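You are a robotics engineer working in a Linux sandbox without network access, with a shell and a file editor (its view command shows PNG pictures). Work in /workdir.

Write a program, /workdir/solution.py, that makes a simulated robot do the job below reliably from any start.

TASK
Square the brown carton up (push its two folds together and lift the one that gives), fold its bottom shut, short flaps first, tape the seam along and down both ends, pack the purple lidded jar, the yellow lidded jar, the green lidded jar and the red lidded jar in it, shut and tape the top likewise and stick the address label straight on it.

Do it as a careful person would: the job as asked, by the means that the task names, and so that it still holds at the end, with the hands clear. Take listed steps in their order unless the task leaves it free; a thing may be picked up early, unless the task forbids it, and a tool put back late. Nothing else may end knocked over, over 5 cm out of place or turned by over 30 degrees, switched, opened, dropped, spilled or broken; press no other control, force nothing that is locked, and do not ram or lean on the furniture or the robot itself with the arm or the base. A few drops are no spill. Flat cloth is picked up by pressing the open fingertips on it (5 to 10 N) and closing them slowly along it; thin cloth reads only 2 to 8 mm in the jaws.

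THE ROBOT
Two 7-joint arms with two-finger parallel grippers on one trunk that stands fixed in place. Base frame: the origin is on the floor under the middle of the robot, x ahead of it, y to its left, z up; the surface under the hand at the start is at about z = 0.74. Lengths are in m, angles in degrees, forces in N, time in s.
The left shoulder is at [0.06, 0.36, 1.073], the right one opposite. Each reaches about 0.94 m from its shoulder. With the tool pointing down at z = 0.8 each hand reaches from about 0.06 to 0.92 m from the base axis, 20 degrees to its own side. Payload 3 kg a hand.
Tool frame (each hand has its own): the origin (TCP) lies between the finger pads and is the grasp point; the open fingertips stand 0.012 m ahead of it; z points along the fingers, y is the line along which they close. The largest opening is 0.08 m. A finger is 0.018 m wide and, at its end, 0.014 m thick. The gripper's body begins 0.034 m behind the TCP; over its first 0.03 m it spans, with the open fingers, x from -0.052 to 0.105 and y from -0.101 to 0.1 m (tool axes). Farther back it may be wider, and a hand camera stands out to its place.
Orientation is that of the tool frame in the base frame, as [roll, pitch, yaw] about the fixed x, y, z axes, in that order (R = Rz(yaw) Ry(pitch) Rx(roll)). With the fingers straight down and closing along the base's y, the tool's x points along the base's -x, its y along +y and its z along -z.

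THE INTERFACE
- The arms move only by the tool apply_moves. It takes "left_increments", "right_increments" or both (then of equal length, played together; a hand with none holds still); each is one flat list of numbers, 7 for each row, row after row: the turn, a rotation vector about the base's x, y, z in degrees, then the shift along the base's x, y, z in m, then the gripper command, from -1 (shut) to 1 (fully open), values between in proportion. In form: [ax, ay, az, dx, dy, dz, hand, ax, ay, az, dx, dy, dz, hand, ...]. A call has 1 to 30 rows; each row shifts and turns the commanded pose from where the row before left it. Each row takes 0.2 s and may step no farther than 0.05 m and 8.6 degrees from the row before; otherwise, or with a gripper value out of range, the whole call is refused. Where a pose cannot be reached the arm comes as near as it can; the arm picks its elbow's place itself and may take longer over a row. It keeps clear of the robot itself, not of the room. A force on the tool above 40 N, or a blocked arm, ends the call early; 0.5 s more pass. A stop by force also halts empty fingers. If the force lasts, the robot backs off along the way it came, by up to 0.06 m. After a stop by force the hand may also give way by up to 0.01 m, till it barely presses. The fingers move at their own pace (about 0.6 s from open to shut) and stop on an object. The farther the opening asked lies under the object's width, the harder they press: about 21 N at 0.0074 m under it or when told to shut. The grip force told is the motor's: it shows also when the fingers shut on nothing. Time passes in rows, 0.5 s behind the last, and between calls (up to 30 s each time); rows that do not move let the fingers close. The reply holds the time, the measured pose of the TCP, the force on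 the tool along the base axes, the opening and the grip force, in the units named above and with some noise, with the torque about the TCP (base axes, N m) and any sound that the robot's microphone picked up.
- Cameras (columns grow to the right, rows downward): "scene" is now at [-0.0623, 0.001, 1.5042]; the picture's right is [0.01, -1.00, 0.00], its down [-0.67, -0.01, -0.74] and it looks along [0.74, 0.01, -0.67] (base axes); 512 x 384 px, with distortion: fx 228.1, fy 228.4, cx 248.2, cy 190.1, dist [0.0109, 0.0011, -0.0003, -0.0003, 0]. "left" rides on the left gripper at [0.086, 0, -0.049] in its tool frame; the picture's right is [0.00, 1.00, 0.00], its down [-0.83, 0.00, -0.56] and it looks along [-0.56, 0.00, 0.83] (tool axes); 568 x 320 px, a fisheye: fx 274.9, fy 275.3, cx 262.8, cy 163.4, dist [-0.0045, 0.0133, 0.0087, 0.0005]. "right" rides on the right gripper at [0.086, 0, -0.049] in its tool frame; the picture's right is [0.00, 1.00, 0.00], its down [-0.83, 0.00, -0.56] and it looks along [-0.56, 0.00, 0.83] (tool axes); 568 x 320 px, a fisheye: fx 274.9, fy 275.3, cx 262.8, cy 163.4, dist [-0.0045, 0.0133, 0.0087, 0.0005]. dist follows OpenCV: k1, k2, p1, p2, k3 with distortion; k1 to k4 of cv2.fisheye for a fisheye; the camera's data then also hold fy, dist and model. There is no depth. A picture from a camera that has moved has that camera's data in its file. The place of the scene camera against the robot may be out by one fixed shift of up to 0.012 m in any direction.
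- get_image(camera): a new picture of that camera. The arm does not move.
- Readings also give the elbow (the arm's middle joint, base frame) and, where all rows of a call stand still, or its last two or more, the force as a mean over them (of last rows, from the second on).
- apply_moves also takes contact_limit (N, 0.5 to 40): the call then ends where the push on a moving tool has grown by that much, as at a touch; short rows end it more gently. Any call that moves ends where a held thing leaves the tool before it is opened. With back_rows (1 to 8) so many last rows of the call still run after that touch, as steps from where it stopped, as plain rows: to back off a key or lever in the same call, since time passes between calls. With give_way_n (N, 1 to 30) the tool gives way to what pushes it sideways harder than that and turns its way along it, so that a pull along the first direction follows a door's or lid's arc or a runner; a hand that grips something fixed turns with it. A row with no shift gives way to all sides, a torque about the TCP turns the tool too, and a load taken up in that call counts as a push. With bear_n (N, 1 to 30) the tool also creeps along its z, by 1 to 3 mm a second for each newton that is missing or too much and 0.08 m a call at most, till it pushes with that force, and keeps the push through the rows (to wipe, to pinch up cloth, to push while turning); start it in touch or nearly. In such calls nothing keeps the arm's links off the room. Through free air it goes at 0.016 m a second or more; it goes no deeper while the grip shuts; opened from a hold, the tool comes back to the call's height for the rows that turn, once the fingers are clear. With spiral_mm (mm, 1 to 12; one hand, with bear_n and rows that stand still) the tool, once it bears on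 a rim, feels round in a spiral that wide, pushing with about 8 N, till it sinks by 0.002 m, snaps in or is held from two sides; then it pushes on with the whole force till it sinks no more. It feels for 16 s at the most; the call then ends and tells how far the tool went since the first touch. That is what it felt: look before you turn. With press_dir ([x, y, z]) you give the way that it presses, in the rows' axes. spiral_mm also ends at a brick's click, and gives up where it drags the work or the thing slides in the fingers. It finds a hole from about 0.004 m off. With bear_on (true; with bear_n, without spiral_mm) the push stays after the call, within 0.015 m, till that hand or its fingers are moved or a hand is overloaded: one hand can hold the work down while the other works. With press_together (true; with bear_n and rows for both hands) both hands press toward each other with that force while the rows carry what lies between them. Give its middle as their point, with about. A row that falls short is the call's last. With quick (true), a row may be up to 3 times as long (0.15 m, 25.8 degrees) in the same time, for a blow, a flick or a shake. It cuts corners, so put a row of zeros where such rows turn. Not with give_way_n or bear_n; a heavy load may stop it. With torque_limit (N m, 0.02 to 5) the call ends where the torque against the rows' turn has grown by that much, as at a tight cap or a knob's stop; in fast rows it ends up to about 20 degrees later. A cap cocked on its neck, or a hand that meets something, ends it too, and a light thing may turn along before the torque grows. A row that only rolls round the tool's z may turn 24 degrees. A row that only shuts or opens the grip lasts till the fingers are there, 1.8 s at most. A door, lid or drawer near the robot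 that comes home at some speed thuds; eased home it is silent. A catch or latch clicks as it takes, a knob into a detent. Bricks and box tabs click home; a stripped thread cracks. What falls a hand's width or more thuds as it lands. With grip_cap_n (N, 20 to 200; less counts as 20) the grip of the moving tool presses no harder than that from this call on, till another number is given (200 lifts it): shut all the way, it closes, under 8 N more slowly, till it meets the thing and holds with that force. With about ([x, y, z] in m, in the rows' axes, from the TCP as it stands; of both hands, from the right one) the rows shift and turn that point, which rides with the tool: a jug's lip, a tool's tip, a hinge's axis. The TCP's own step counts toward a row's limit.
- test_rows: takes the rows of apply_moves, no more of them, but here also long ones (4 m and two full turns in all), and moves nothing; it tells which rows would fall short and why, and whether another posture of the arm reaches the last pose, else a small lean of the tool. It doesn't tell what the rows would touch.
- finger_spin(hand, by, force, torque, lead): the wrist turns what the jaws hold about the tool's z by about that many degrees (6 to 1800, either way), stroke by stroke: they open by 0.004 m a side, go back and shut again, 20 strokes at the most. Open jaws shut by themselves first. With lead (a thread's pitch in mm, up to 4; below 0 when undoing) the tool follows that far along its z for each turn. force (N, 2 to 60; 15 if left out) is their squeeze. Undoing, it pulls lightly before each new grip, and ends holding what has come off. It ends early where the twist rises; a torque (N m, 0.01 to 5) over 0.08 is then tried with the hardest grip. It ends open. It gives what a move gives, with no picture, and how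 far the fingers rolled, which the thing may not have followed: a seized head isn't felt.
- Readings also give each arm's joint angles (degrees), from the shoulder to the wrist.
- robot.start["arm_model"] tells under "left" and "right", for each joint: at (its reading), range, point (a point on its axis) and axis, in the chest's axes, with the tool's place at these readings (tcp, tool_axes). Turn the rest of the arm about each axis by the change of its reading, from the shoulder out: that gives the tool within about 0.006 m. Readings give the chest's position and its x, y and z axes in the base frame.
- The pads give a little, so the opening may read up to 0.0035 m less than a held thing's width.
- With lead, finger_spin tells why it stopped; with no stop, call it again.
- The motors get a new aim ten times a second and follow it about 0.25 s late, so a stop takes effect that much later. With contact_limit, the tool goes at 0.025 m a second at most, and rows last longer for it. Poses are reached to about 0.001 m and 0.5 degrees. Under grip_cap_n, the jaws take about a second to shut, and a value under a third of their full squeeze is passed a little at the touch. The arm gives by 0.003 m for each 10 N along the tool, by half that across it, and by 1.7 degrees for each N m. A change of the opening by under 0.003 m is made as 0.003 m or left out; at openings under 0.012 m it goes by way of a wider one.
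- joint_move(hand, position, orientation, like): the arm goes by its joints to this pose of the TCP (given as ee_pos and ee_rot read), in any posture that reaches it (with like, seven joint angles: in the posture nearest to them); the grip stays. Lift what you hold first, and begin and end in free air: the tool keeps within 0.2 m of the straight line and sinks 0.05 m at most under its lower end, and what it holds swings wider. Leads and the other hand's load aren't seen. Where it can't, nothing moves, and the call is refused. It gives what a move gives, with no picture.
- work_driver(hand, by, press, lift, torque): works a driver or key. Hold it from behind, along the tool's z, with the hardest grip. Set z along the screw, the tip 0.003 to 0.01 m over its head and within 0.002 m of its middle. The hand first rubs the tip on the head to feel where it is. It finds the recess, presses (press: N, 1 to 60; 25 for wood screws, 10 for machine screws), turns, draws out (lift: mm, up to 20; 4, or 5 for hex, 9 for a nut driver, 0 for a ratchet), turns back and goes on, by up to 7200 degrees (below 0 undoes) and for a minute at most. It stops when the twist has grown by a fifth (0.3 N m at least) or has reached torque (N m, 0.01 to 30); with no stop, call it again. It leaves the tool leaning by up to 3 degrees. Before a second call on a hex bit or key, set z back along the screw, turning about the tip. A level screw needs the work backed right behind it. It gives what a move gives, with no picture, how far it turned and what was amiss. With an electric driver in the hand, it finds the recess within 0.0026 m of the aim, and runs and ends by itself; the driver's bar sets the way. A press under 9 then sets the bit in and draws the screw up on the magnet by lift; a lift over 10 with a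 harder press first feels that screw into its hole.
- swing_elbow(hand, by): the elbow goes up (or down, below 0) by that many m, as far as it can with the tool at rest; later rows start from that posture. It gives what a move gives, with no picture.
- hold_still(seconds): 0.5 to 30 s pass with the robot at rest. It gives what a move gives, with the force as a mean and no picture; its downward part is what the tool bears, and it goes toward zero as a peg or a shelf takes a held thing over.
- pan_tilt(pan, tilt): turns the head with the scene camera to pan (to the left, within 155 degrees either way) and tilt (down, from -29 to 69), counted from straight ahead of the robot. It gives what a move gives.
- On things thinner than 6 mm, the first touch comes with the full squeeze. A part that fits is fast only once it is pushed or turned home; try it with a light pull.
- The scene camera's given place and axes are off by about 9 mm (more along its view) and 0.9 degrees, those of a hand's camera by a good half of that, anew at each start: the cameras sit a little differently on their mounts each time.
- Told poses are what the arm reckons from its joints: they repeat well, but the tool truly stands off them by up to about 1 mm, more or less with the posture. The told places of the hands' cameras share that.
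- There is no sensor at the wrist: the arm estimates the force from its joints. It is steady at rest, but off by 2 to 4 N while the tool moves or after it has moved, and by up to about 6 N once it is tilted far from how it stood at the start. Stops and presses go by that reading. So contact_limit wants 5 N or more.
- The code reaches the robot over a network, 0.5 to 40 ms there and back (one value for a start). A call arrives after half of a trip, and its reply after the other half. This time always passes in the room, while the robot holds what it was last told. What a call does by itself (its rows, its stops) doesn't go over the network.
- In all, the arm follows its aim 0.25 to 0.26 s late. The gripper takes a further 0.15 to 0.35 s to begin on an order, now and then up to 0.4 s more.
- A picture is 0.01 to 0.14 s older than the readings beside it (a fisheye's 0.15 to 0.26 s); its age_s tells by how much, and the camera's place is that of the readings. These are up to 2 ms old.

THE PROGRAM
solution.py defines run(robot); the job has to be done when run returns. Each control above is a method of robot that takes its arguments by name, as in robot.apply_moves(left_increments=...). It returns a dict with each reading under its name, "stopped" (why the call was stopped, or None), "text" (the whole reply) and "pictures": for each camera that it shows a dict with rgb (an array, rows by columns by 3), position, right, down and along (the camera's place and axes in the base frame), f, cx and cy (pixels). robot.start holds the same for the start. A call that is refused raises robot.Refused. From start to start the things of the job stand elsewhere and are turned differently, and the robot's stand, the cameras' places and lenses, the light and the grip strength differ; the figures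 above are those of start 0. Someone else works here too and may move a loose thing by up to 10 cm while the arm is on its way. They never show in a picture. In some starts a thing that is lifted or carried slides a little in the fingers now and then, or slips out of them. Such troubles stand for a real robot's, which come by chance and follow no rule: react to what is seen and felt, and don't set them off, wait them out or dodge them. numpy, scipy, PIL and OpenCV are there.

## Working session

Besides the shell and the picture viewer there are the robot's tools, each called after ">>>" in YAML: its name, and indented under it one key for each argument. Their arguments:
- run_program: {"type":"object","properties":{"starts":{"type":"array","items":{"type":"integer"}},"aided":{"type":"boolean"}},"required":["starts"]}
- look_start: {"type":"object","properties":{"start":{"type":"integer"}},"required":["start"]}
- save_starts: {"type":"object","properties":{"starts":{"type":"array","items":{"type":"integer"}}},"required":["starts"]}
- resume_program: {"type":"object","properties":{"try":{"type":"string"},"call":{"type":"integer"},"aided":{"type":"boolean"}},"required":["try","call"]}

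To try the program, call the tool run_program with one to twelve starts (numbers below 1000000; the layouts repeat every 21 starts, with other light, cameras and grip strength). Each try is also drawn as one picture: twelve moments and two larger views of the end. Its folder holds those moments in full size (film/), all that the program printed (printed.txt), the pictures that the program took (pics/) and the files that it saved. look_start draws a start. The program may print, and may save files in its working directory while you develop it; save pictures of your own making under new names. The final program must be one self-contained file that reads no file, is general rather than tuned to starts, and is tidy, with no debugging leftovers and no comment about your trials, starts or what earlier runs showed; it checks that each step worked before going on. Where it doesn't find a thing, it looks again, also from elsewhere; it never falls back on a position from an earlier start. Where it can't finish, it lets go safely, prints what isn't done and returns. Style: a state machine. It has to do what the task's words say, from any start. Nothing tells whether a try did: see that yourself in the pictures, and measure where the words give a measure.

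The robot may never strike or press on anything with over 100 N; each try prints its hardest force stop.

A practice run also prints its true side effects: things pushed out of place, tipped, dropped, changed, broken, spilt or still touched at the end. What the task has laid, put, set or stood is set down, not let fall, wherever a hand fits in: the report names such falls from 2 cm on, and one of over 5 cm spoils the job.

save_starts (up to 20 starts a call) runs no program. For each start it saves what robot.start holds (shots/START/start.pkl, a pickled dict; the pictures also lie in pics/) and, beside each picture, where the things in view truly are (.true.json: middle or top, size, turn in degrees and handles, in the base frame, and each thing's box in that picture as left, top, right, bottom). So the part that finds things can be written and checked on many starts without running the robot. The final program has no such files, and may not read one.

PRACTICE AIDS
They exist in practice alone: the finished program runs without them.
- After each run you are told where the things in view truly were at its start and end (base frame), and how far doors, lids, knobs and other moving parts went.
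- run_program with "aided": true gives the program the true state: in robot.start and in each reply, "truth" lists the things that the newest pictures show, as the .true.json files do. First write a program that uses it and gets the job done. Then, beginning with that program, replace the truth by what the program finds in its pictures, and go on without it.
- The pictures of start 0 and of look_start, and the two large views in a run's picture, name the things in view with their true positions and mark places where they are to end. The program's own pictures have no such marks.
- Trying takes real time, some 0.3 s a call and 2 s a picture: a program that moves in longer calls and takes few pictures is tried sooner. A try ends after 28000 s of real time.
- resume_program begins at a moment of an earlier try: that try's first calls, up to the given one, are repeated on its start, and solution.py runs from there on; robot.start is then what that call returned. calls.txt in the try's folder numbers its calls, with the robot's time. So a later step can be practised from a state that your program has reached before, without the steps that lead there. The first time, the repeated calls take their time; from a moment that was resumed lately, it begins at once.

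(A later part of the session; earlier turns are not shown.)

```bash
cd /workdir; sed -n 420,470p src/b_see.py; sed -n 1,330p src/c_job.py
```

```text
                leads.append(rows[1:3].min(axis=0) - rows[[0, 3]].mean(axis=0))
        note("tape", 0, np.max(leads, axis=0))
        return np.mean(np.max(leads, axis=0) > 0.2)

    @staticmethod
    def jar(views, colour, guess, reach, floors=(BOARD_TOP, TABLE)):
        """The middle of a standing jar's lid."""
        found = []
        for top in np.add(floors, JAR_HEIGHT):
            shape = lid_shape(colour, top)
            values = shape.settle(shape.search(level(guess, 0), views, reach, 0), views)
            found.append((shape.score(values, views), top, values))
        score, top, values = max(found, key=lambda item: item[:2])
        note("jar", values, [f[0] for f in found], shape.coloured(values, views))
        return level(values, top) if score > 0.35 else None

    def in_carton(self, views, colour, carton):
        """The middle of the jar's lid, if the jar stands in the carton; one camera at least can see it there."""
        for view in views:
            lid = self.jar([view], colour, carton.lid, 0.08, (TABLE + 2 * CARD,))
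            if lid is not None and carton.contains(lid):
                return lid
        return None

    @staticmethod
    def gun(views, guess, reach):
        """The middle and the heading of the tape gun, lying with its roll upward."""
        roll, whole = gun_shapes()
        values = roll.settle(roll.search(level(guess, 0), views, reach, 0), views)
        values = whole.settle(whole.sweep(values, views, 2, range(-180, 180, 2)), views)
        note("gun", values, whole.score(values, views), whole.coloured(values, views))
        if whole.score(values, views) < 0.35:
            return None
        return level(values, 0) - rot(Z, values[2]) @ GUN_ROLL, values[2]

    @staticmethod
    def label(views, guess, yaw, reach, swing):
        shape = label_shape(guess[2])
        values = shape.settle(shape.search(vec(*guess[:2], yaw), views, reach, swing, turn=4.0), views)
        note("label", values, shape.score(values, views), shape.coloured(values, views))
        return (level(values, guess[2]), values[2]) if shape.score(values, views) > 0.45 else None


def note(*a):
    pass


# ---------------------------------------------------------------- the job

WORK_YAW = -6.0         # the seam's heading: both ends of it are then in reach of the tape gun
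WORK_Y = -0.075
WORK_INSET = 0.095      # from the table's front edge to the standing carton's middle
OVERHEAD = 1.05         # the TCP clears all things at this height
GUN_DROOP = 16.0        # the gun sags in the fingers by this angle when it is lifted

AT_WALL = HALF_LENGTH + CARD / 2 + ROLLER_RADIUS    # where the roller touches an end wall
JAR_PINCH = 0.013       # the fingers take this much of a lid, so that the hand stays above the carton's rim
JAR_PLACES = dict(zip(JARS, ((-0.04, -0.031), (-0.04, 0.031), (0.033, -0.031), (0.033, 0.031))))

LABEL_PINCH = 0.014
LABEL_PLACE = (-0.008, -0.018)

SURVEY = ((0.52, 0.3, 1.03, 0), (0.62, 0.24, 0.93, 70), (0.56, 0.33, 0.88, 0), (0.62, 0.42, 0.93, -70), (0.6, 0.2, 1.03, -20))

LABEL_POSTURE = (-50, 57, 58, 108, -135, 25, 10)
PINCH_POSTURE = (65, 54, -7, 116, -118, 80, 84)
CLASP_POSTURE = {"left": (10, 52, 12, 86, 61, 62, -130), "right": (-11, 33, 21, 121, 90, 43, -148)}
PLAIN_POSTURE = {"left": (-20, 15, 0, 110, 0, 55, -20), "right": (10, 15, 0, 110, 0, 55, 10)}


class Job:
    """The state machine: each state is a method that does one step and names the next state."""

    def __init__(self, robot):
        self.arms = Arms(robot)
        self.eyes = Eyes(self.arms)
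        self.state, self.visits = "survey", collections.Counter()
        self.edge = self.flat = self.carton = None
        self.gun_home = self.in_hand = self.jar_foot = None
        self.gun_astray = self.taped = self.labelled = False
        self.packed = []

    def work(self):
        while self.state != "done":
            try:
                self.state = self.step()
            except Setback as trouble:
                print(f"Setback in {self.state}: {trouble}")
                self.state = "done" if self.state == "give_up" else "recover"

    def step(self):
        stage = (self.state, self.carton is not None and self.carton.upright, len(self.packed))
        self.visits[stage] += 1
        if self.visits[stage] > (25 if self.state == "take_stock" else 6):
            return "give_up"
        return getattr(self, self.state)()

    def recover(self):
        """Goes on with what a hand still holds, or else clears the hands and looks at how things stand."""
        arms = self.arms
        if self.in_hand == "gun" and arms.holds("right", HANDLE):
            return "return_gun"
        if self.in_hand in JARS and arms.holds("left", 2 * LID_RADIUS):
            arms.go(left=(level(arms.aim["left"][0], 0.96),), step=0.015)
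            return "put_jar"
        self.in_hand = None
        self.withdraw()
        return "take_stock" if self.carton else "size_up" if self.edge else "survey"

    def withdraw(self):
        arms = self.arms
        arms.both(lambda h: [(None, None, min(OPEN, opening(arms.gap(h) + 0.012)))] * 4)
        for hand in HANDS:
            position, tool = arms.aim[hand]
            clear = position - 0.04 * tool[:, 2]
            arms.move(hand, [(clear,), (level(clear, max(clear[2], OVERHEAD)),)], step=0.02)
        for hand in HANDS:
            arms.swing(hand, vec(0.52, SIDE[hand] * 0.3, OVERHEAD), DOWN, PLAIN_POSTURE[hand])

    def give_up(self):
        upright = self.carton is not None and self.carton.upright
        steps = {"squaring the carton up": self.carton is not None,
                 "shutting and taping the bottom": upright or self.taped,
                 **{f"packing the {colour} jar": colour in self.packed for colour in JARS},
                 "shutting and taping the top": upright and self.taped,
                 "putting the tape gun back": not self.gun_astray,
                 "sticking the label on": self.labelled}
        print("Not done: " + "; ".join(step for step, done in steps.items() if not done))
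        self.withdraw()
        return "done"

    # ---- looking

    def survey(self):
        """Shows each hand's camera its side of the table from several sides, to learn how it truly sits."""
        arms, views = self.arms, {h: [] for h in HANDS}
        for x, y, z, turn in SURVEY:
            arms.both(lambda h: (vec(x, SIDE[h] * y - 0.03, z), rot(Z, SIDE[h] * turn) @ DOWN, OPEN))
            for view, hand in zip(self.eyes.shoot(*HANDS), HANDS):
                views[hand].append(view)
        if not all(self.eyes.calibrate(hand, views[hand]) for hand in HANDS):
            raise Setback("the pictures of the table do not agree")
        self.edge = self.eyes.table_edge(views["left"] + views["right"])
        self.flat = Flat(vec(self.edge + 0.17, 0.01, 0), 0.0)
        return "size_up"

    def find(self, name, finder, *viewpoints):
        """Looks from one viewpoint after the other, each the poses of one or both hands, till the thing is seen."""
        arms = self.arms
        for poses in viewpoints:
            arms.go(**{h: [(level(arms.aim[h][0], max(position[2], arms.aim[h][0][2])),), (position, tool, OPEN)]
                       for h, (position, tool) in poses.items()})
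            found = finder(self.eyes.shoot(*poses))
            if found is not None:
                return found
        raise Setback(f"the {name} is not to be seen")

    def size_up(self):
        """Looks at the lying carton and names the step that is due."""
        guess = self.flat
        self.flat = flat = self.find(
            "flat carton", lambda views: self.eyes.flat(views, guess),
            *({h: (guess.at(-0.04, SIDE[h] * 0.13 - 0.06, z), leaning(heading(SIDE[h] * turn), 0)) for h in HANDS}
              for z, turn in ((0.97, 110), (1.08, 130))))
        if np.linalg.norm(flat.middle - self.at_edge().middle) > 0.015 or abs(flat.yaw) > 5:
            return "draw_near"
        return "square_up" if flat.angle < 14 else "crease"

    def hover(self):
        """Raises both hands beside the standing carton, their cameras toward it, and finds it."""
        for _ in range(3):
            guess = self.carton
            self.carton = self.find(
                "carton", lambda views: self.eyes.carton(views, guess),
                *({h: (guess.at(-0.03, SIDE[h] * aside, z), leaning(SIDE[h] * guess.v, lean)) for h in HANDS}
                  for aside, z, lean in ((0.09, 0.14, 5), (0.14, 0.22, 0))))
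            if np.linalg.norm(self.carton.lid - guess.lid) < 0.03:
                break
        return self.carton

    def take_stock(self):
        """Looks at the standing carton and names the step that is due."""
        carton = self.hover()
        long, short = ([carton.flaps[flap] for flap in pair.values()] for pair in (LONG_FLAP, SHORT_FLAP))
        if self.gun_astray:
            return "take_gun"
        if self.taped:
            return "fetch_label" if carton.upright else "turn_over"
        if carton.upright and len(self.packed) < len(JARS):
            if max(long + short) > SPLAYED:
                return "splay_long" if max(long) > SPLAYED else "splay_short"
            self.packed = [colour for colour in JARS if self.eyes.in_carton(self.eyes.latest, colour, carton) is not None]
            if len(self.packed) < len(JARS):
                return "take_jar"
        if min(long) > FOLDED:
            return "check_tape" if min(long) > 85 else "hold_shut"
        if min(short) > FOLDED:
            return "fold_long"
        if max(long) > SPLAYED:
            return "splay_long"
        return "raise_short" if min(short) < -FOLDED else "fold_short"

    def expect(self, flaps, angle):
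        self.carton.flaps.update(dict.fromkeys(flaps.values(), angle))
        return "take_stock"

    # ---- squaring up

    def at_edge(self):
        return Flat(vec(self.edge + 0.06, 0, 0), 0.0)

    def draw_near(self):
        """Slides the flat carton square to the table's edge, till its bottom flaps overhang it."""
        arms, flat, goal, spot = self.arms, self.flat, self.at_edge(), (-0.01, -0.085)
        arms.go(left=(vec(0.6, 0.25, 0.97),), right=[(flat.at(*spot, 0.85), flat.turn @ DOWN, OPEN), (flat.at(*spot, 0.775),)])
        arms.go(right=(flat.at(*spot, 0.758),), step=0.005)
        arms.go(right=(goal.at(*spot, 0.758), DOWN), step=0.015, turn=3)
        self.flat = goal
        return "size_up"

    def square_up(self):
        """Pushes the two folds together and lifts the right one, which gives."""
        arms, flat = self.arms, self.flat

        def left_tip(lean, squeeze):
            tool = flat.turn @ rot(X, -lean) @ DOWN
            return flat.at(0, 0.1237 - squeeze, TABLE - 0.0002) - tool @ vec(0, FINGER_THICK, TIP), tool

        def right_tip(angle, squeeze):
            height = TABLE + TIP + 0.0005 + 0.14 * (sind(angle) - 0.035)
            return flat.at(0, -0.109 - 0.14 * cosd(angle) + squeeze, height), flat.turn @ DOWN

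        arms.go(left=(flat.at(0, 0.125, 0.8), flat.turn @ DOWN, SHUT),
                right=(flat.at(0, -0.265, 0.8), flat.turn @ DOWN, SHUT))
        arms.go(left=(flat.at(0, 0.12, 0.762),), right=(flat.at(0, -0.26, 0.762),), step=0.02)
        arms.go(left=(flat.at(0, 0.12, 0.7515),), right=(flat.at(0, -0.26, 0.7525),), step=0.004)
        squeeze = 0.0
        for _ in range(12):
            arms.go(left=left_tip(0, squeeze), right=right_tip(2, squeeze), step=0.004)
            push = (arms.force("left") - arms.force("right")) @ flat.turn[:, 1] / 2
            if push > 26:
                break
            squeeze += min(0.005, (29 - push) / 4000)
        for angle, lean, share in ((6, 0, 1), (12, 0, 1), (20, 0, 0.8), (30, 12, 0.5), (42, 19, 0.4), (55, 24, 0.35)):
            arms.go(left=left_tip(lean, squeeze * share), right=right_tip(angle, squeeze * share), step=0.005, turn=2)
        arms.wait(3)
        arms.go(right=[right_tip(angle, 0) for angle in (50, 40, 30, 22)], step=0.01)
        arms.go(left=arms.shifted("left", flat.turn @ vec(0, 0.02, 0.01)),
                right=arms.shifted("right", flat.turn @ vec(0, -0.03, 0)))
        flat.angle = 22.0
        return "size_up"

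    def crease(self):
        """Holds the carton by its lowest flap and bends its walls past square, so that they stay square."""
        arms, flat = self.arms, self.flat
        tool = flat.turn @ frame(X, Y)
        pinch = flat.at(-0.1055, -0.015, TABLE + CARD / 2)
        back = -flat.turn[:, 0]
        arms.go(left=(vec(0.45, 0.1, 0.92), DOWN, opening(0.016)), right=(flat.at(-0.05, -0.28, 0.95), DOWN))
        arms.swing("left", pinch + 0.06 * back + 0.03 * Z, tool, PINCH_POSTURE)
        arms.go(left=(pinch + 0.04 * back,))
        arms.go(left=(pinch,), step=0.015)
        arms.set_grip("left", SHUT)

        def on_wall(angle):
            if angle < 90:
                return (flat.at(-0.02, -0.112 - 0.14 * cosd(angle), 0.754 + max(0.0, 0.14 * sind(angle) - 0.025)),)
            return (flat.at(-0.02, -0.110 - 0.11 * cosd(angle), 0.754 + 0.11 * sind(angle) + (angle - 90) / 20000),)

        arms.go(right=[(flat.at(-0.02, -0.27, 0.85), flat.turn @ DOWN, SHUT), (flat.at(-0.02, -0.26, 0.775),)])
        arms.go(right=[on_wall(angle) for angle in (20, 30, 42, 55, 70, 85, 100, 112, 125, 132)], step=0.015)
        arms.wait(25)
        arms.go(right=[on_wall(angle) for angle in (120, 100, 80, 70)] + [(vec(0.55, -0.44, 1.0), DOWN)], step=0.03)
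        flat.angle = 84.0
        self.eyes.flat(self.eyes.shoot("right"), flat)
        return "upend"

    def upend(self):
        """Stands the carton, bottom up, on the work spot."""
        arms, flat = self.arms, self.flat
        pinch, tool = arms.aim["left"]
        ahead, across = flat.turn[:, 0], flat.turn[:, 1]
        arms.go(left=[(pinch + 0.06 * sind(a) * ahead + (0.04 + 0.226 * sind(a)) * Z, rot(across, a) @ tool)
                      for a in range(0, 91, 15)])
        carton = Carton(vec(self.edge + WORK_INSET, WORK_Y, 0), WORK_YAW, upright=False)
        tool = frame(-Z, -carton.u)
        arms.go(left=(carton.at(0.015, -HALF_WIDTH, 0.072), tool))
        arms.go(left=(carton.at(0.015, -HALF_WIDTH, 0.0572),), step=0.005)
        arms.set_grip("left", opening(0.028))
        self.carton = carton
        return "take_stock"

    # ---- flaps

    def press_flaps(self, flaps, angles, radius, face, lean, grip, step=0.015):
        """Takes both hands' fingertips along with their flaps; a pair gives left's and right's value."""
        self.arms.both(lambda h: [self.carton.on_flap(flaps[h], of(h, a), radius, face, of(h, lean)) + (grip,)
                                  for a in angles], step=step)

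    def over_flaps(self, goal_of, grip):
        """Brings both hands over their goals beside the flaps, well apart on the way, and lowers them."""
        carton = self.carton

        def path(hand):
            position, tool = goal_of(hand)
            above = level(position, carton.lid[2] + 0.11)
            away = level(position - carton.lid, 0)
            wide = above + max(0.0, 0.125 - np.linalg.norm(away)) * unit(away)
            return [(wide, tool, grip), (above,)]

        self.arms.both(path)
        self.arms.both(goal_of, step=0.02)

    def bend_out(self, flaps, lean, last_lean, farthest):
        carton = self.carton
        self.over_flaps(lambda h: carton.on_flap(flaps[h], max(0, carton.flaps[flaps[h]]), 0.055, -1, of(h, lean), 0.005), SHUT)
        for angle, share in ((-20, 0.25), (-45, 0.75), (-70, 1), (-90, 1)):
            self.press_flaps(flaps, (angle + 10, angle), 0.052, -1, between(lean, last_lean, share), SHUT)
        self.press_flaps(flaps, [between((-90, -90), farthest, 0.5), farthest], 0.052, -1, last_lean, SHUT)
        self.arms.wait(8)
        self.press_flaps(flaps, (-90, -70, -45), 0.052, -1, last_lean, SHUT, step=0.02)

    def splay_long(self):
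        """Bends the long flaps outward, out of the way of the short ones and of the hand that packs."""
        upright = self.carton.upright
        self.bend_out(LONG_FLAP, (20, 20), (0, 0), (-118, -118) if upright else (-90, -90))
        return self.expect(LONG_FLAP, -70 if upright else -52)

    def splay_short(self):
        self.bend_out(SHORT_FLAP, (26, 8), (22, 0), (-125, -102))
        return self.expect(SHORT_FLAP, -65)

    def beside(self, flap, lean):
        """Where a finger can come down outside a splayed flap without meeting it."""
        position, tool = self.carton.at_rim(flap, -78, 0.036, lean)
        return position + (0.012 + 0.036 * sind(max(lean, 0))) * self.carton.hinge(flap)[1], tool

    def catch(self, flap, lean, last_lean):
        """The path on which a finger comes from outside against a splayed flap's edge and raises it."""
        return [self.carton.at_rim(flap, angle, lap, between(lean, last_lean, share))
                for angle, lap, share in ((-78, 0.036, 0), (-66, 0.034, 0), (-55, 0.031, 0.15), (-42, 0.027, 0.4),
                                          (-30, 0.023, 0.7), (-15, 0.018, 1))]

    def raise_short(self):
        lean = (20, -14)
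        self.over_flaps(lambda h: self.beside(SHORT_FLAP[h], of(h, lean)), SHUT)
        self.arms.both(lambda h: self.catch(SHORT_FLAP[h], of(h, lean), of(h, (24, 4))), step=0.01)
        self.press_flaps(SHORT_FLAP, (0, 20), 0.052, 1, (27, 7), SHUT, step=0.01)
        self.press_flaps(SHORT_FLAP, (35, 50), 0.052, 1, (34, 10), SHUT, step=0.01)
        self.arms.wait(3)
        self.press_flaps(SHORT_FLAP, (30, 10, -10), 0.055, 1, (28, 6), SHUT)
        return self.expect(SHORT_FLAP, 6)

    def fold_short(self):
        """Open fingers, held square, also push the carton square; the hands lean out to keep the wrists apart."""
        grip = opening(0.06)
        self.over_flaps(lambda h: self.carton.on_flap(SHORT_FLAP[h], min(0, self.carton.flaps[SHORT_FLAP[h]]),
                                                      0.057, 1, of(h, (22, 6)), 0.012), grip)
        for angles, radius, lean in (((10, 20, 33), 0.052, (28, 8)), ((45, 58, 70), 0.05, (37, 13)),
                                     ((82,), 0.048, (39, 15)), ((92, 100), 0.045, (40, 16))):
            self.press_flaps(SHORT_FLAP, angles, radius, 1, lean, grip, step=0.01)
        self.arms.wait(8)
        self.press_flaps(SHORT_FLAP, (75, 50), 0.05, 1, (38, 13), grip, step=0.02)
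        return self.expect(SHORT_FLAP, 55)

    def fold_one(self, hand, most_lean):
        arms, carton, flap = self.arms, self.carton, LONG_FLAP[hand]
        start, tool = self.beside(flap, 14)
        arms.move(hand, (level(start, carton.lid[2] + 0.08), tool, SHUT))
        arms.move(hand, (start,), step=0.02)
        arms.move(hand, self.catch(flap, 14, 14), step=0.01)
        for angle, radius, share in ((0, 0.055, 0.4), (24, 0.05, 0.6), (36, 0.05, 0.72), (50, 0.048, 0.86),
                                     (65, 0.046, 1), (80, 0.045, 1), (90, 0.045, 1)):
            arms.move(hand, carton.on_flap(flap, angle, radius, 1, share * most_lean), step=0.008)
```

```bash
cd /workdir; sed -n 330,650p src/c_job.py
```

```text
    def fold_long(self):
        """One hand holds both short flaps down while the other folds a long one onto them."""
        arms, carton = self.arms, self.carton
        tool = leaning(-carton.v, 3)
        arms.go(left=(carton.at(0, 0.16, 0.12),), right=(carton.at(0, -0.052, 0.08), tool, OPEN))
        arms.go(right=(carton.at(0, -0.052, 0.001),), step=0.008)
        self.fold_one("left", 38)
        arms.go(right=(carton.at(0, -0.072, 0.07),))
        self.fold_one("right", 34)
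        arms.wait(10)
        self.press_flaps(LONG_FLAP, (70, 50), 0.045, 1, 34, SHUT, step=0.02)
        return self.expect(LONG_FLAP, 45)

    # ---- taping

    def press_down(self, hand, force, most):
        """Lowers a hand that is about to touch till it bears down with that force."""
        arms = self.arms
        rest, depth = arms.force(hand)[2], 0.0
        while depth < most:
            missing = force - (arms.force(hand)[2] - rest)
            if missing < 2:
                return
            stride = min(0.008, missing / 1800)
            depth += stride
            arms.move(hand, arms.shifted(hand, -stride * Z), step=0.004)
        raise Setback("nothing is under the hand")

    def hold_shut(self):
        """The left hand presses both long flaps down, a finger on each, and so also holds the carton in place."""
        arms, carton = self.arms, self.carton
        tool = leaning(-carton.u, 20)
        arms.go(left=[(carton.at(-0.06, 0.05, 0.12), None, OPEN), (carton.at(-0.06, 0, 0.085), tool)],
                right=[(carton.at(-0.03, -0.25, 0.14),), (level(vec(0.6, -0.42, 0), 1.0), DOWN)])
        arms.go(left=(carton.at(-0.06, 0, 0.02),), step=0.008)
        self.press_down("left", 20, 0.03)
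        return "take_gun"

    def find_gun(self):
        return self.find("tape gun", lambda views: self.eyes.gun(views, vec(0.78, -0.38, 0), 0.27),
                         *({"right": (vec(x, y, z), rot(Z, turn) @ DOWN)}
                           for x, y, z, turn in ((0.6, -0.42, 1.0, 0), (0.66, -0.45, 1.08, 40))))

    @staticmethod
    def on_handle(middle, yaw):
        return level(middle, TABLE + 0.029) + rot(Z, yaw) @ GUN_HOLD, rot(Z, yaw) @ rot(Y, -GUN_DROOP) @ DOWN

    def take_gun(self):
        arms, gun = self.arms, self.find_gun()
        for _ in range(3):
            hold, tool = self.on_handle(*gun)
            arms.go(right=(hold + 0.1 * Z, tool, opening(0.05)))
            gun = self.eyes.gun(self.eyes.shoot("right"), gun[0], 0.16) or self.find_gun()
            if np.linalg.norm(self.on_handle(*gun)[0] - hold) < 0.01:
                break
        hold, tool = self.on_handle(*gun)
        arms.go(right=(hold + 0.05 * Z, tool))
        if not arms.go(right=(hold,), step=0.015, contact_limit=10):
            raise Setback("the fingers have met something above the handle")
        arms.set_grip("right", SHUT)
        if not arms.holds("right", HANDLE):
            raise Setback("the handle is not between the fingers")
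        fetched_back = self.gun_astray
        self.gun_home = self.gun_home if fetched_back else gun
        self.in_hand, self.gun_astray = "gun", True
        arms.go(right=(hold + 0.25 * Z,), step=0.02)
        return "return_gun" if fetched_back else "tape_far_end"

    def roller_at(self, u, z, tilt, twist=0.0):
        """The tool's pose that has the gun's roller there on the seam, its handle tilted toward +u."""
        carton = self.carton
        gun = frame(-carton.v, -(Z * cosd(tilt) + carton.u * sind(tilt)))
        return carton.at(u, 0, z) + gun @ (GUN_HOLD - GUN_ROLLER), gun @ rot(Y, -GUN_DROOP) @ DOWN @ rot(Z, twist)

    def roll(self, *places, step=0.005):
        self.arms.go(right=[self.roller_at(*place) for place in places], step=step, turn=3)

    def tape_far_end(self):
        """Starts the tape on the far wall; twisting the handle in the jaws is what presses the roller on."""
        arms = self.arms
        twist = max(6.0, 17 - 1.1 * (arms.reading["right_gripper_force"] - 21))
        arms.go(right=(vec(0.65, -0.32, 1.12), self.roller_at(0, 0, 15)[1]))
        arms.go(right=[self.roller_at(AT_WALL + 0.02, 0.04, 5), self.roller_at(AT_WALL + 0.012, -0.05, 5)], step=0.03)
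        for more in (0, 6):
            self.roll((AT_WALL - 0.003, -0.05, 5), (AT_WALL - 0.003, -0.05, 5, twist + more))
            arms.sounds.clear()
            self.roll((AT_WALL - 0.003, -0.002, 5, twist + more + 7))
            if arms.heard("rip"):
                break
            self.roll((AT_WALL + 0.003, -0.002, 5), (AT_WALL + 0.003, -0.045, 5))
        else:
            raise Setback("the tape does not stick")
        self.roll((AT_WALL - 0.003, 0.016, 5), (AT_WALL - 0.005, 0.032, 5), (0.088, 0.032, 3))
        return "tape_seam"

    def tape_seam(self):
        arms, carton = self.arms, self.carton
        self.roll((0.088, 0.008, 3), step=0.003)
        self.roll((0.02, 0.008, 3))
        tool = leaning(carton.v, 40)
        rim = carton.at(0.02, 0.055, 0) - tool @ vec(FINGER_HALF, 0, TIP)
        arms.go(left=arms.shifted("left", 0.02 * Z), step=0.01)
        arms.go(left=[arms.shifted("left", 0.05 * Z), (carton.at(-0.1, 0.12, 0.08), rot(Z, -45) @ arms.aim["left"][1]),
                      (rim + 0.05 * Z + 0.04 * carton.v, tool, opening(0.05)), (rim + 0.008 * Z,)])
        self.press_down("left", 22, 0.035)
        self.roll((-0.02, 0.008, -4), (-0.06, 0.008, -15), (-0.094, 0.008, -28), step=0.006)
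        return "tape_near_end"

    def tape_near_end(self):
        """Rolls down the near wall, pressing till the jaws just give, and breaks the tape off."""
        arms, carton = self.arms, self.carton
        self.roll((-0.106, 0.008, -42), (-AT_WALL - 0.003, 0.003, -60), (-AT_WALL - 0.003, -0.008, -78), step=0.008)
        gap, force = arms.gap("right"), arms.force("right") @ carton.u
        for depth in np.arange(0.001, 0.014, 0.002):
            self.roll((depth - AT_WALL, -0.008, -78))
            if arms.gap("right") > gap + 0.0004 or force - arms.force("right") @ carton.u > 9:
                break
        for z in (-0.019, -0.03, -0.041, -0.052):
            self.roll((depth + 0.002 - AT_WALL, z, -78))
        arms.sounds.clear()
        self.roll((-AT_WALL - 0.02, -0.052, -70), (-AT_WALL - 0.04, -0.03, -50), (-AT_WALL - 0.04, 0.07, -25), step=0.012)
        if not arms.heard("snap"):
            raise Setback("the tape has not parted")
        arms.go(left=arms.shifted("left", 0.02 * Z), step=0.01)
        arms.go(left=(carton.at(0, 0.16, 0.14), leaning(carton.v, 10)))
        carton.flaps = dict.fromkeys(FLAPS, 90.0)
        return "return_gun"

    def return_gun(self):
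        arms = self.arms
        hold, tool = self.on_handle(*self.gun_home)
        if arms.aim["right"][1][2, 2] > -0.7:
            arms.go(right=(vec(0.6, -0.32, 1.12), self.roller_at(0, 0, 15)[1]))
        arms.go(right=[(hold + 0.25 * Z, tool), (hold + 0.03 * Z,)])
        arms.go(right=(hold,), step=0.006)
        arms.set_grip("right", opening(0.05))
        self.in_hand = None
        arms.go(right=(hold + 0.08 * Z,))
        middle, yaw = self.find_gun()
        self.gun_astray = np.linalg.norm(middle - self.gun_home[0]) > 0.035 or abs(yaw - self.gun_home[1]) > 20
        return "take_stock"

    def check_tape(self):
        """The tape has to lie along the whole seam and down both end walls."""
        carton, eyes = self.carton, self.eyes
        shares = [eyes.taped(eyes.latest, carton, (carton.at(-0.09, 0, 0), carton.at(0.09, 0, 0)), Z)]
        self.arms.go(left=(carton.at(-0.14, 0.03, 0.1), leaning(-carton.u, 10)),
                     right=(carton.at(0.13, -0.03, 0.1), leaning(carton.u, -5)))
        views = eyes.shoot(*HANDS)
        for end in (-1, 1):
            u = end * (HALF_LENGTH + CARD / 2)
            shares.append(eyes.taped(views, carton, (carton.at(u, 0, -0.008), carton.at(u, 0, -0.042)), end * carton.u))
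        self.taped = min(shares) > 0.9
        if self.taped:
            return "take_stock"
        self.hover()
        return "hold_shut"

    # ---- turning over

    def turn_over(self):
        """Clasps the long walls between both hands and rolls the carton onto its bottom."""
        arms, carton = self.arms, self.carton

        goal = Carton(vec(self.edge + WORK_INSET - 0.005, WORK_Y, 0), WORK_YAW + 2, upright=True)

        def clasp(height, place, roll, pitch, slack):
            """Both hands' poses; their fingertips grip only while they meet the wall nearly square."""
            across, poses = place.v, {}
            reach = HALF_WIDTH + CARD / 2 + TIP * cosd(pitch) + FINGER_HALF * abs(sind(pitch)) + slack
            for hand in HANDS:
                outward = SIDE[hand] * across
                tool = rot(across, roll) @ frame(-outward * cosd(pitch) - Z * sind(pitch), -Z)
                poses[hand] = (level(place.lid, height) + reach * outward, tool)
            return poses

        def through(*stages, **options):
            arms.both(lambda h: [clasp(*stage)[h] for stage in stages], **options)

        low, high, squeeze = 0.846, 0.93, -0.006
        rest = TABLE + carton.lid[2] - low + 0.003
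        for hand in HANDS:
            arms.move(hand, (carton.at(-0.03, SIDE[hand] * 0.2, 0.14), leaning(-carton.u, 0), OPEN))
            arms.swing(hand, *clasp(0.97, carton, 0, 30, 0.08)[hand], CLASP_POSTURE[hand])
        through((high, carton, 0, 20, 0.03), (low, carton, 0, 11, 0.012))
        through((low, carton, 0, 11, squeeze), step=0.004)
        through((low + 0.02, carton, 0, 11, squeeze), step=0.006)
        through((high, goal, 0, 8, squeeze), step=0.015, turn=3)
        through(*[(high, goal, roll, 8 - 16 * roll / 180, squeeze) for roll in range(5, 181, 5)], turn=5.1)
        through((rest + 0.015, goal, 180, -11, squeeze), step=0.015)
        through((rest, goal, 180, -11, squeeze), step=0.004)
        through((rest, goal, 180, -11, 0.01), step=0.004)
        through((rest + 0.03, goal, 180, -30, 0.03), (rest + 0.16, goal, 180, -35, 0.1))
        self.carton, self.taped = goal, False
        for hand in HANDS:
            arms.swing(hand, goal.at(-0.03, SIDE[hand] * 0.2, 0.17), leaning(-goal.u, 0), PLAIN_POSTURE[hand])
        return "take_stock"

    # ---- packing

    def find_jar(self, colour):
        return self.find(f"{colour} jar", lambda views: self.eyes.jar(views, colour, vec(0.78, 0.24, 0), 0.25),
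                         *({"left": (vec(x, y, z), rot(Z, turn) @ DOWN)}
                           for x, y, z, turn in ((0.68, 0.24, 0.98, 0), (0.7, 0.3, 1.06, -50), (0.66, 0.1, 1.06, 0))))

    @staticmethod
    def on_lid(lid):
        """The hand tips forward where the jar is too far for it upright."""
        away = level(lid - SHOULDER["left"], 0)
        tip = math.degrees(math.asin(np.clip((np.linalg.norm(away) - UPRIGHT_REACH) / WRIST, 0, 0.6)))
        return lid + (TIP - JAR_PINCH) * Z, leaning(-unit(away), tip)

    def take_jar(self):
        arms, colour = self.arms, next(colour for colour in JARS if colour not in self.packed)
        arms.go(right=(vec(0.55, -0.33, 1.0), DOWN))
        lid = self.find_jar(colour)
        for _ in range(3):
            hold, tool = self.on_lid(lid)
            arms.go(left=(hold + 0.06 * Z, tool, opening(0.068)))
            lid = self.eyes.jar(self.eyes.shoot("left"), colour, lid, 0.12)
            if lid is None:
                lid = self.find_jar(colour)
            elif np.linalg.norm(self.on_lid(lid)[0] - hold) < 0.012:
                break
        hold, tool = self.on_lid(lid)
        arms.go(left=(hold + 0.025 * Z, tool), step=0.015)
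        if not arms.go(left=(hold,), step=0.005, contact_limit=8):
            raise Setback("the fingers have met something above the lid")
        arms.set_grip("left", SHUT)
        if not arms.holds("left", 2 * LID_RADIUS):
            raise Setback("the lid is not between the fingers")
        self.in_hand, self.jar_foot = colour, tool.T @ (lid - JAR_HEIGHT * Z - hold)
        arms.go(left=(hold + 0.03 * Z,), step=0.01)
        arms.go(left=(level(hold + 0.03 * unit(SHOULDER["left"] - hold), 0.96),), step=0.025)
        return "put_jar"

    def put_jar(self):
        arms, carton = self.arms, self.carton
        u, v = JAR_PLACES[self.in_hand]
        tool = leaning(-np.sign(v) * carton.v, 0)
        place = level(carton.at(u, v, 0), TABLE + 2 * CARD) - tool @ self.jar_foot
        arms.go(left=(level(place, 0.96), tool), step=0.025)
        arms.go(left=(place + 0.03 * Z,), step=0.015)
        arms.go(left=(place + 0.012 * Z,), step=0.006)
        arms.go(left=(place,), step=0.003)
        arms.set_grip("left", opening(0.06))
        self.in_hand = None
        arms.go(left=(place + 0.05 * Z,), step=0.01)
        arms.go(left=[(level(place, 0.96),), (carton.at(-0.03, 0.06, 0.14), DOWN)])
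        return "take_stock"

    # ---- labelling

    def fetch_label(self):
        """Pinches the label's overhanging end and peels it off the feeder."""
        arms = self.arms
        middle, yaw = self.find("label", lambda views: self.eyes.label(views, vec(0.82, -0.29, FEEDER_TOP), 0, 0.15, 40),
                                *({"right": (vec(0.66, y, z), DOWN)} for y, z in ((-0.29, 0.98), (-0.36, 1.06))))
        ahead = heading(yaw)
        tool = frame(ahead * cosd(42) - Z * sind(42), -heading(yaw + 90))

        def tips(x, z):
            return middle + (x + LABEL_PINCH - LABEL_LENGTH / 2) * ahead + z * Z - TIP * tool[:, 2], tool

        arms.go(right=(vec(0.6, -0.33, 1.0), rot(Z, 90) @ DOWN, opening(0.03)))
        arms.swing("right", *tips(-0.06, 0.13), LABEL_POSTURE)
        arms.go(right=tips(-0.04, 0.07))
        seen = self.eyes.label(self.eyes.shoot("right"), middle, yaw, 0.012, 4)
        if seen is None:
            raise Setback("the label is no longer where it was")
        middle = seen[0]
        arms.go(right=tips(-0.035, 0), step=0.02)
        arms.go(right=tips(0, 0), step=0.008)
        arms.set_grip("right", opening(0.016))
        arms.go(right=[tips(0.002, 0.01), tips(0.006, 0.02)], step=0.005)
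        arms.set_grip("right", SHUT)
        arms.go(right=[tips(*place) for place in ((0.01, 0.04), (0.015, 0.07), (0, 0.11), (-0.03, 0.15))], step=0.008)
        return "lay_label"

    def lay_label(self):
        """Touches the hanging end down and rolls the label onto the lid; the left hand keeps it there."""
        arms, carton = self.arms, self.carton
        tool = frame(carton.u * cosd(35) - Z * sind(35), -carton.v)
        end = LABEL_PLACE[0] + LABEL_LENGTH / 2

        def tips(back, z):
            return carton.at(end - back, LABEL_PLACE[1], z) - TIP * tool[:, 2], tool

        arms.go(right=tips(0.068, 0.13))
        arms.go(right=[tips(*place) for place in ((0.068, 0.07), (0.082, 0.05), (0.092, 0.03), (0.0965, 0.017))], step=0.004)
        press = rot(carton.u, -12) @ frame(-Z, carton.u)
        arms.go(left=[(carton.at(0.06, 0.14, 0.08), press, SHUT), (carton.at(end, LABEL_PLACE[1], 0.05),),
                      (carton.at(end - 0.013, LABEL_PLACE[1], 0.018),)])
        self.press_down("left", 8, 0.015)
        arms.set_grip("right", opening(0.014))
        arms.go(right=[tips(0.105, 0.019), tips(0.12, 0.02), tips(0.15, 0.03)], step=0.003)
        arms.go(left=arms.shifted("left", 0.05 * Z), right=tips(0.2, 0.12))
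        arms.go(left=[(carton.at(0.03, 0.14, 0.12),), (carton.at(-0.03, 0.2, 0.14), leaning(carton.v, 5), OPEN)])
        return "smooth_label"

    def smooth_label(self):
        arms, carton = self.arms, self.carton
        tool = leaning(-carton.u, 0)
        arms.swing("right", carton.at(-0.06, -0.05, 0.14), tool, PLAIN_POSTURE["right"])
        for gap in (0.004, 0.042):
            path = []
            for u in LABEL_PLACE[0] + np.linspace(1, -1, 7) * (LABEL_LENGTH / 2 - 0.008):
                path += [(carton.at(u, LABEL_PLACE[1], z), tool, opening(gap)) for z in (0.018, 0.005, 0.005, 0.018)]
            arms.go(right=(carton.at(0, LABEL_PLACE[1], 0.04), tool, opening(gap)))
            arms.go(right=path, step=0.005)
        self.hover()
        self.labelled = self.eyes.label(self.eyes.latest, carton.at(*LABEL_PLACE, 0), carton.yaw, 0.03, 16) is not None
        return "stand_clear"

    def stand_clear(self):
        self.arms.both(lambda h: (vec(0.5, SIDE[h] * 0.3, OVERHEAD), DOWN, OPEN))
        return "done"
```

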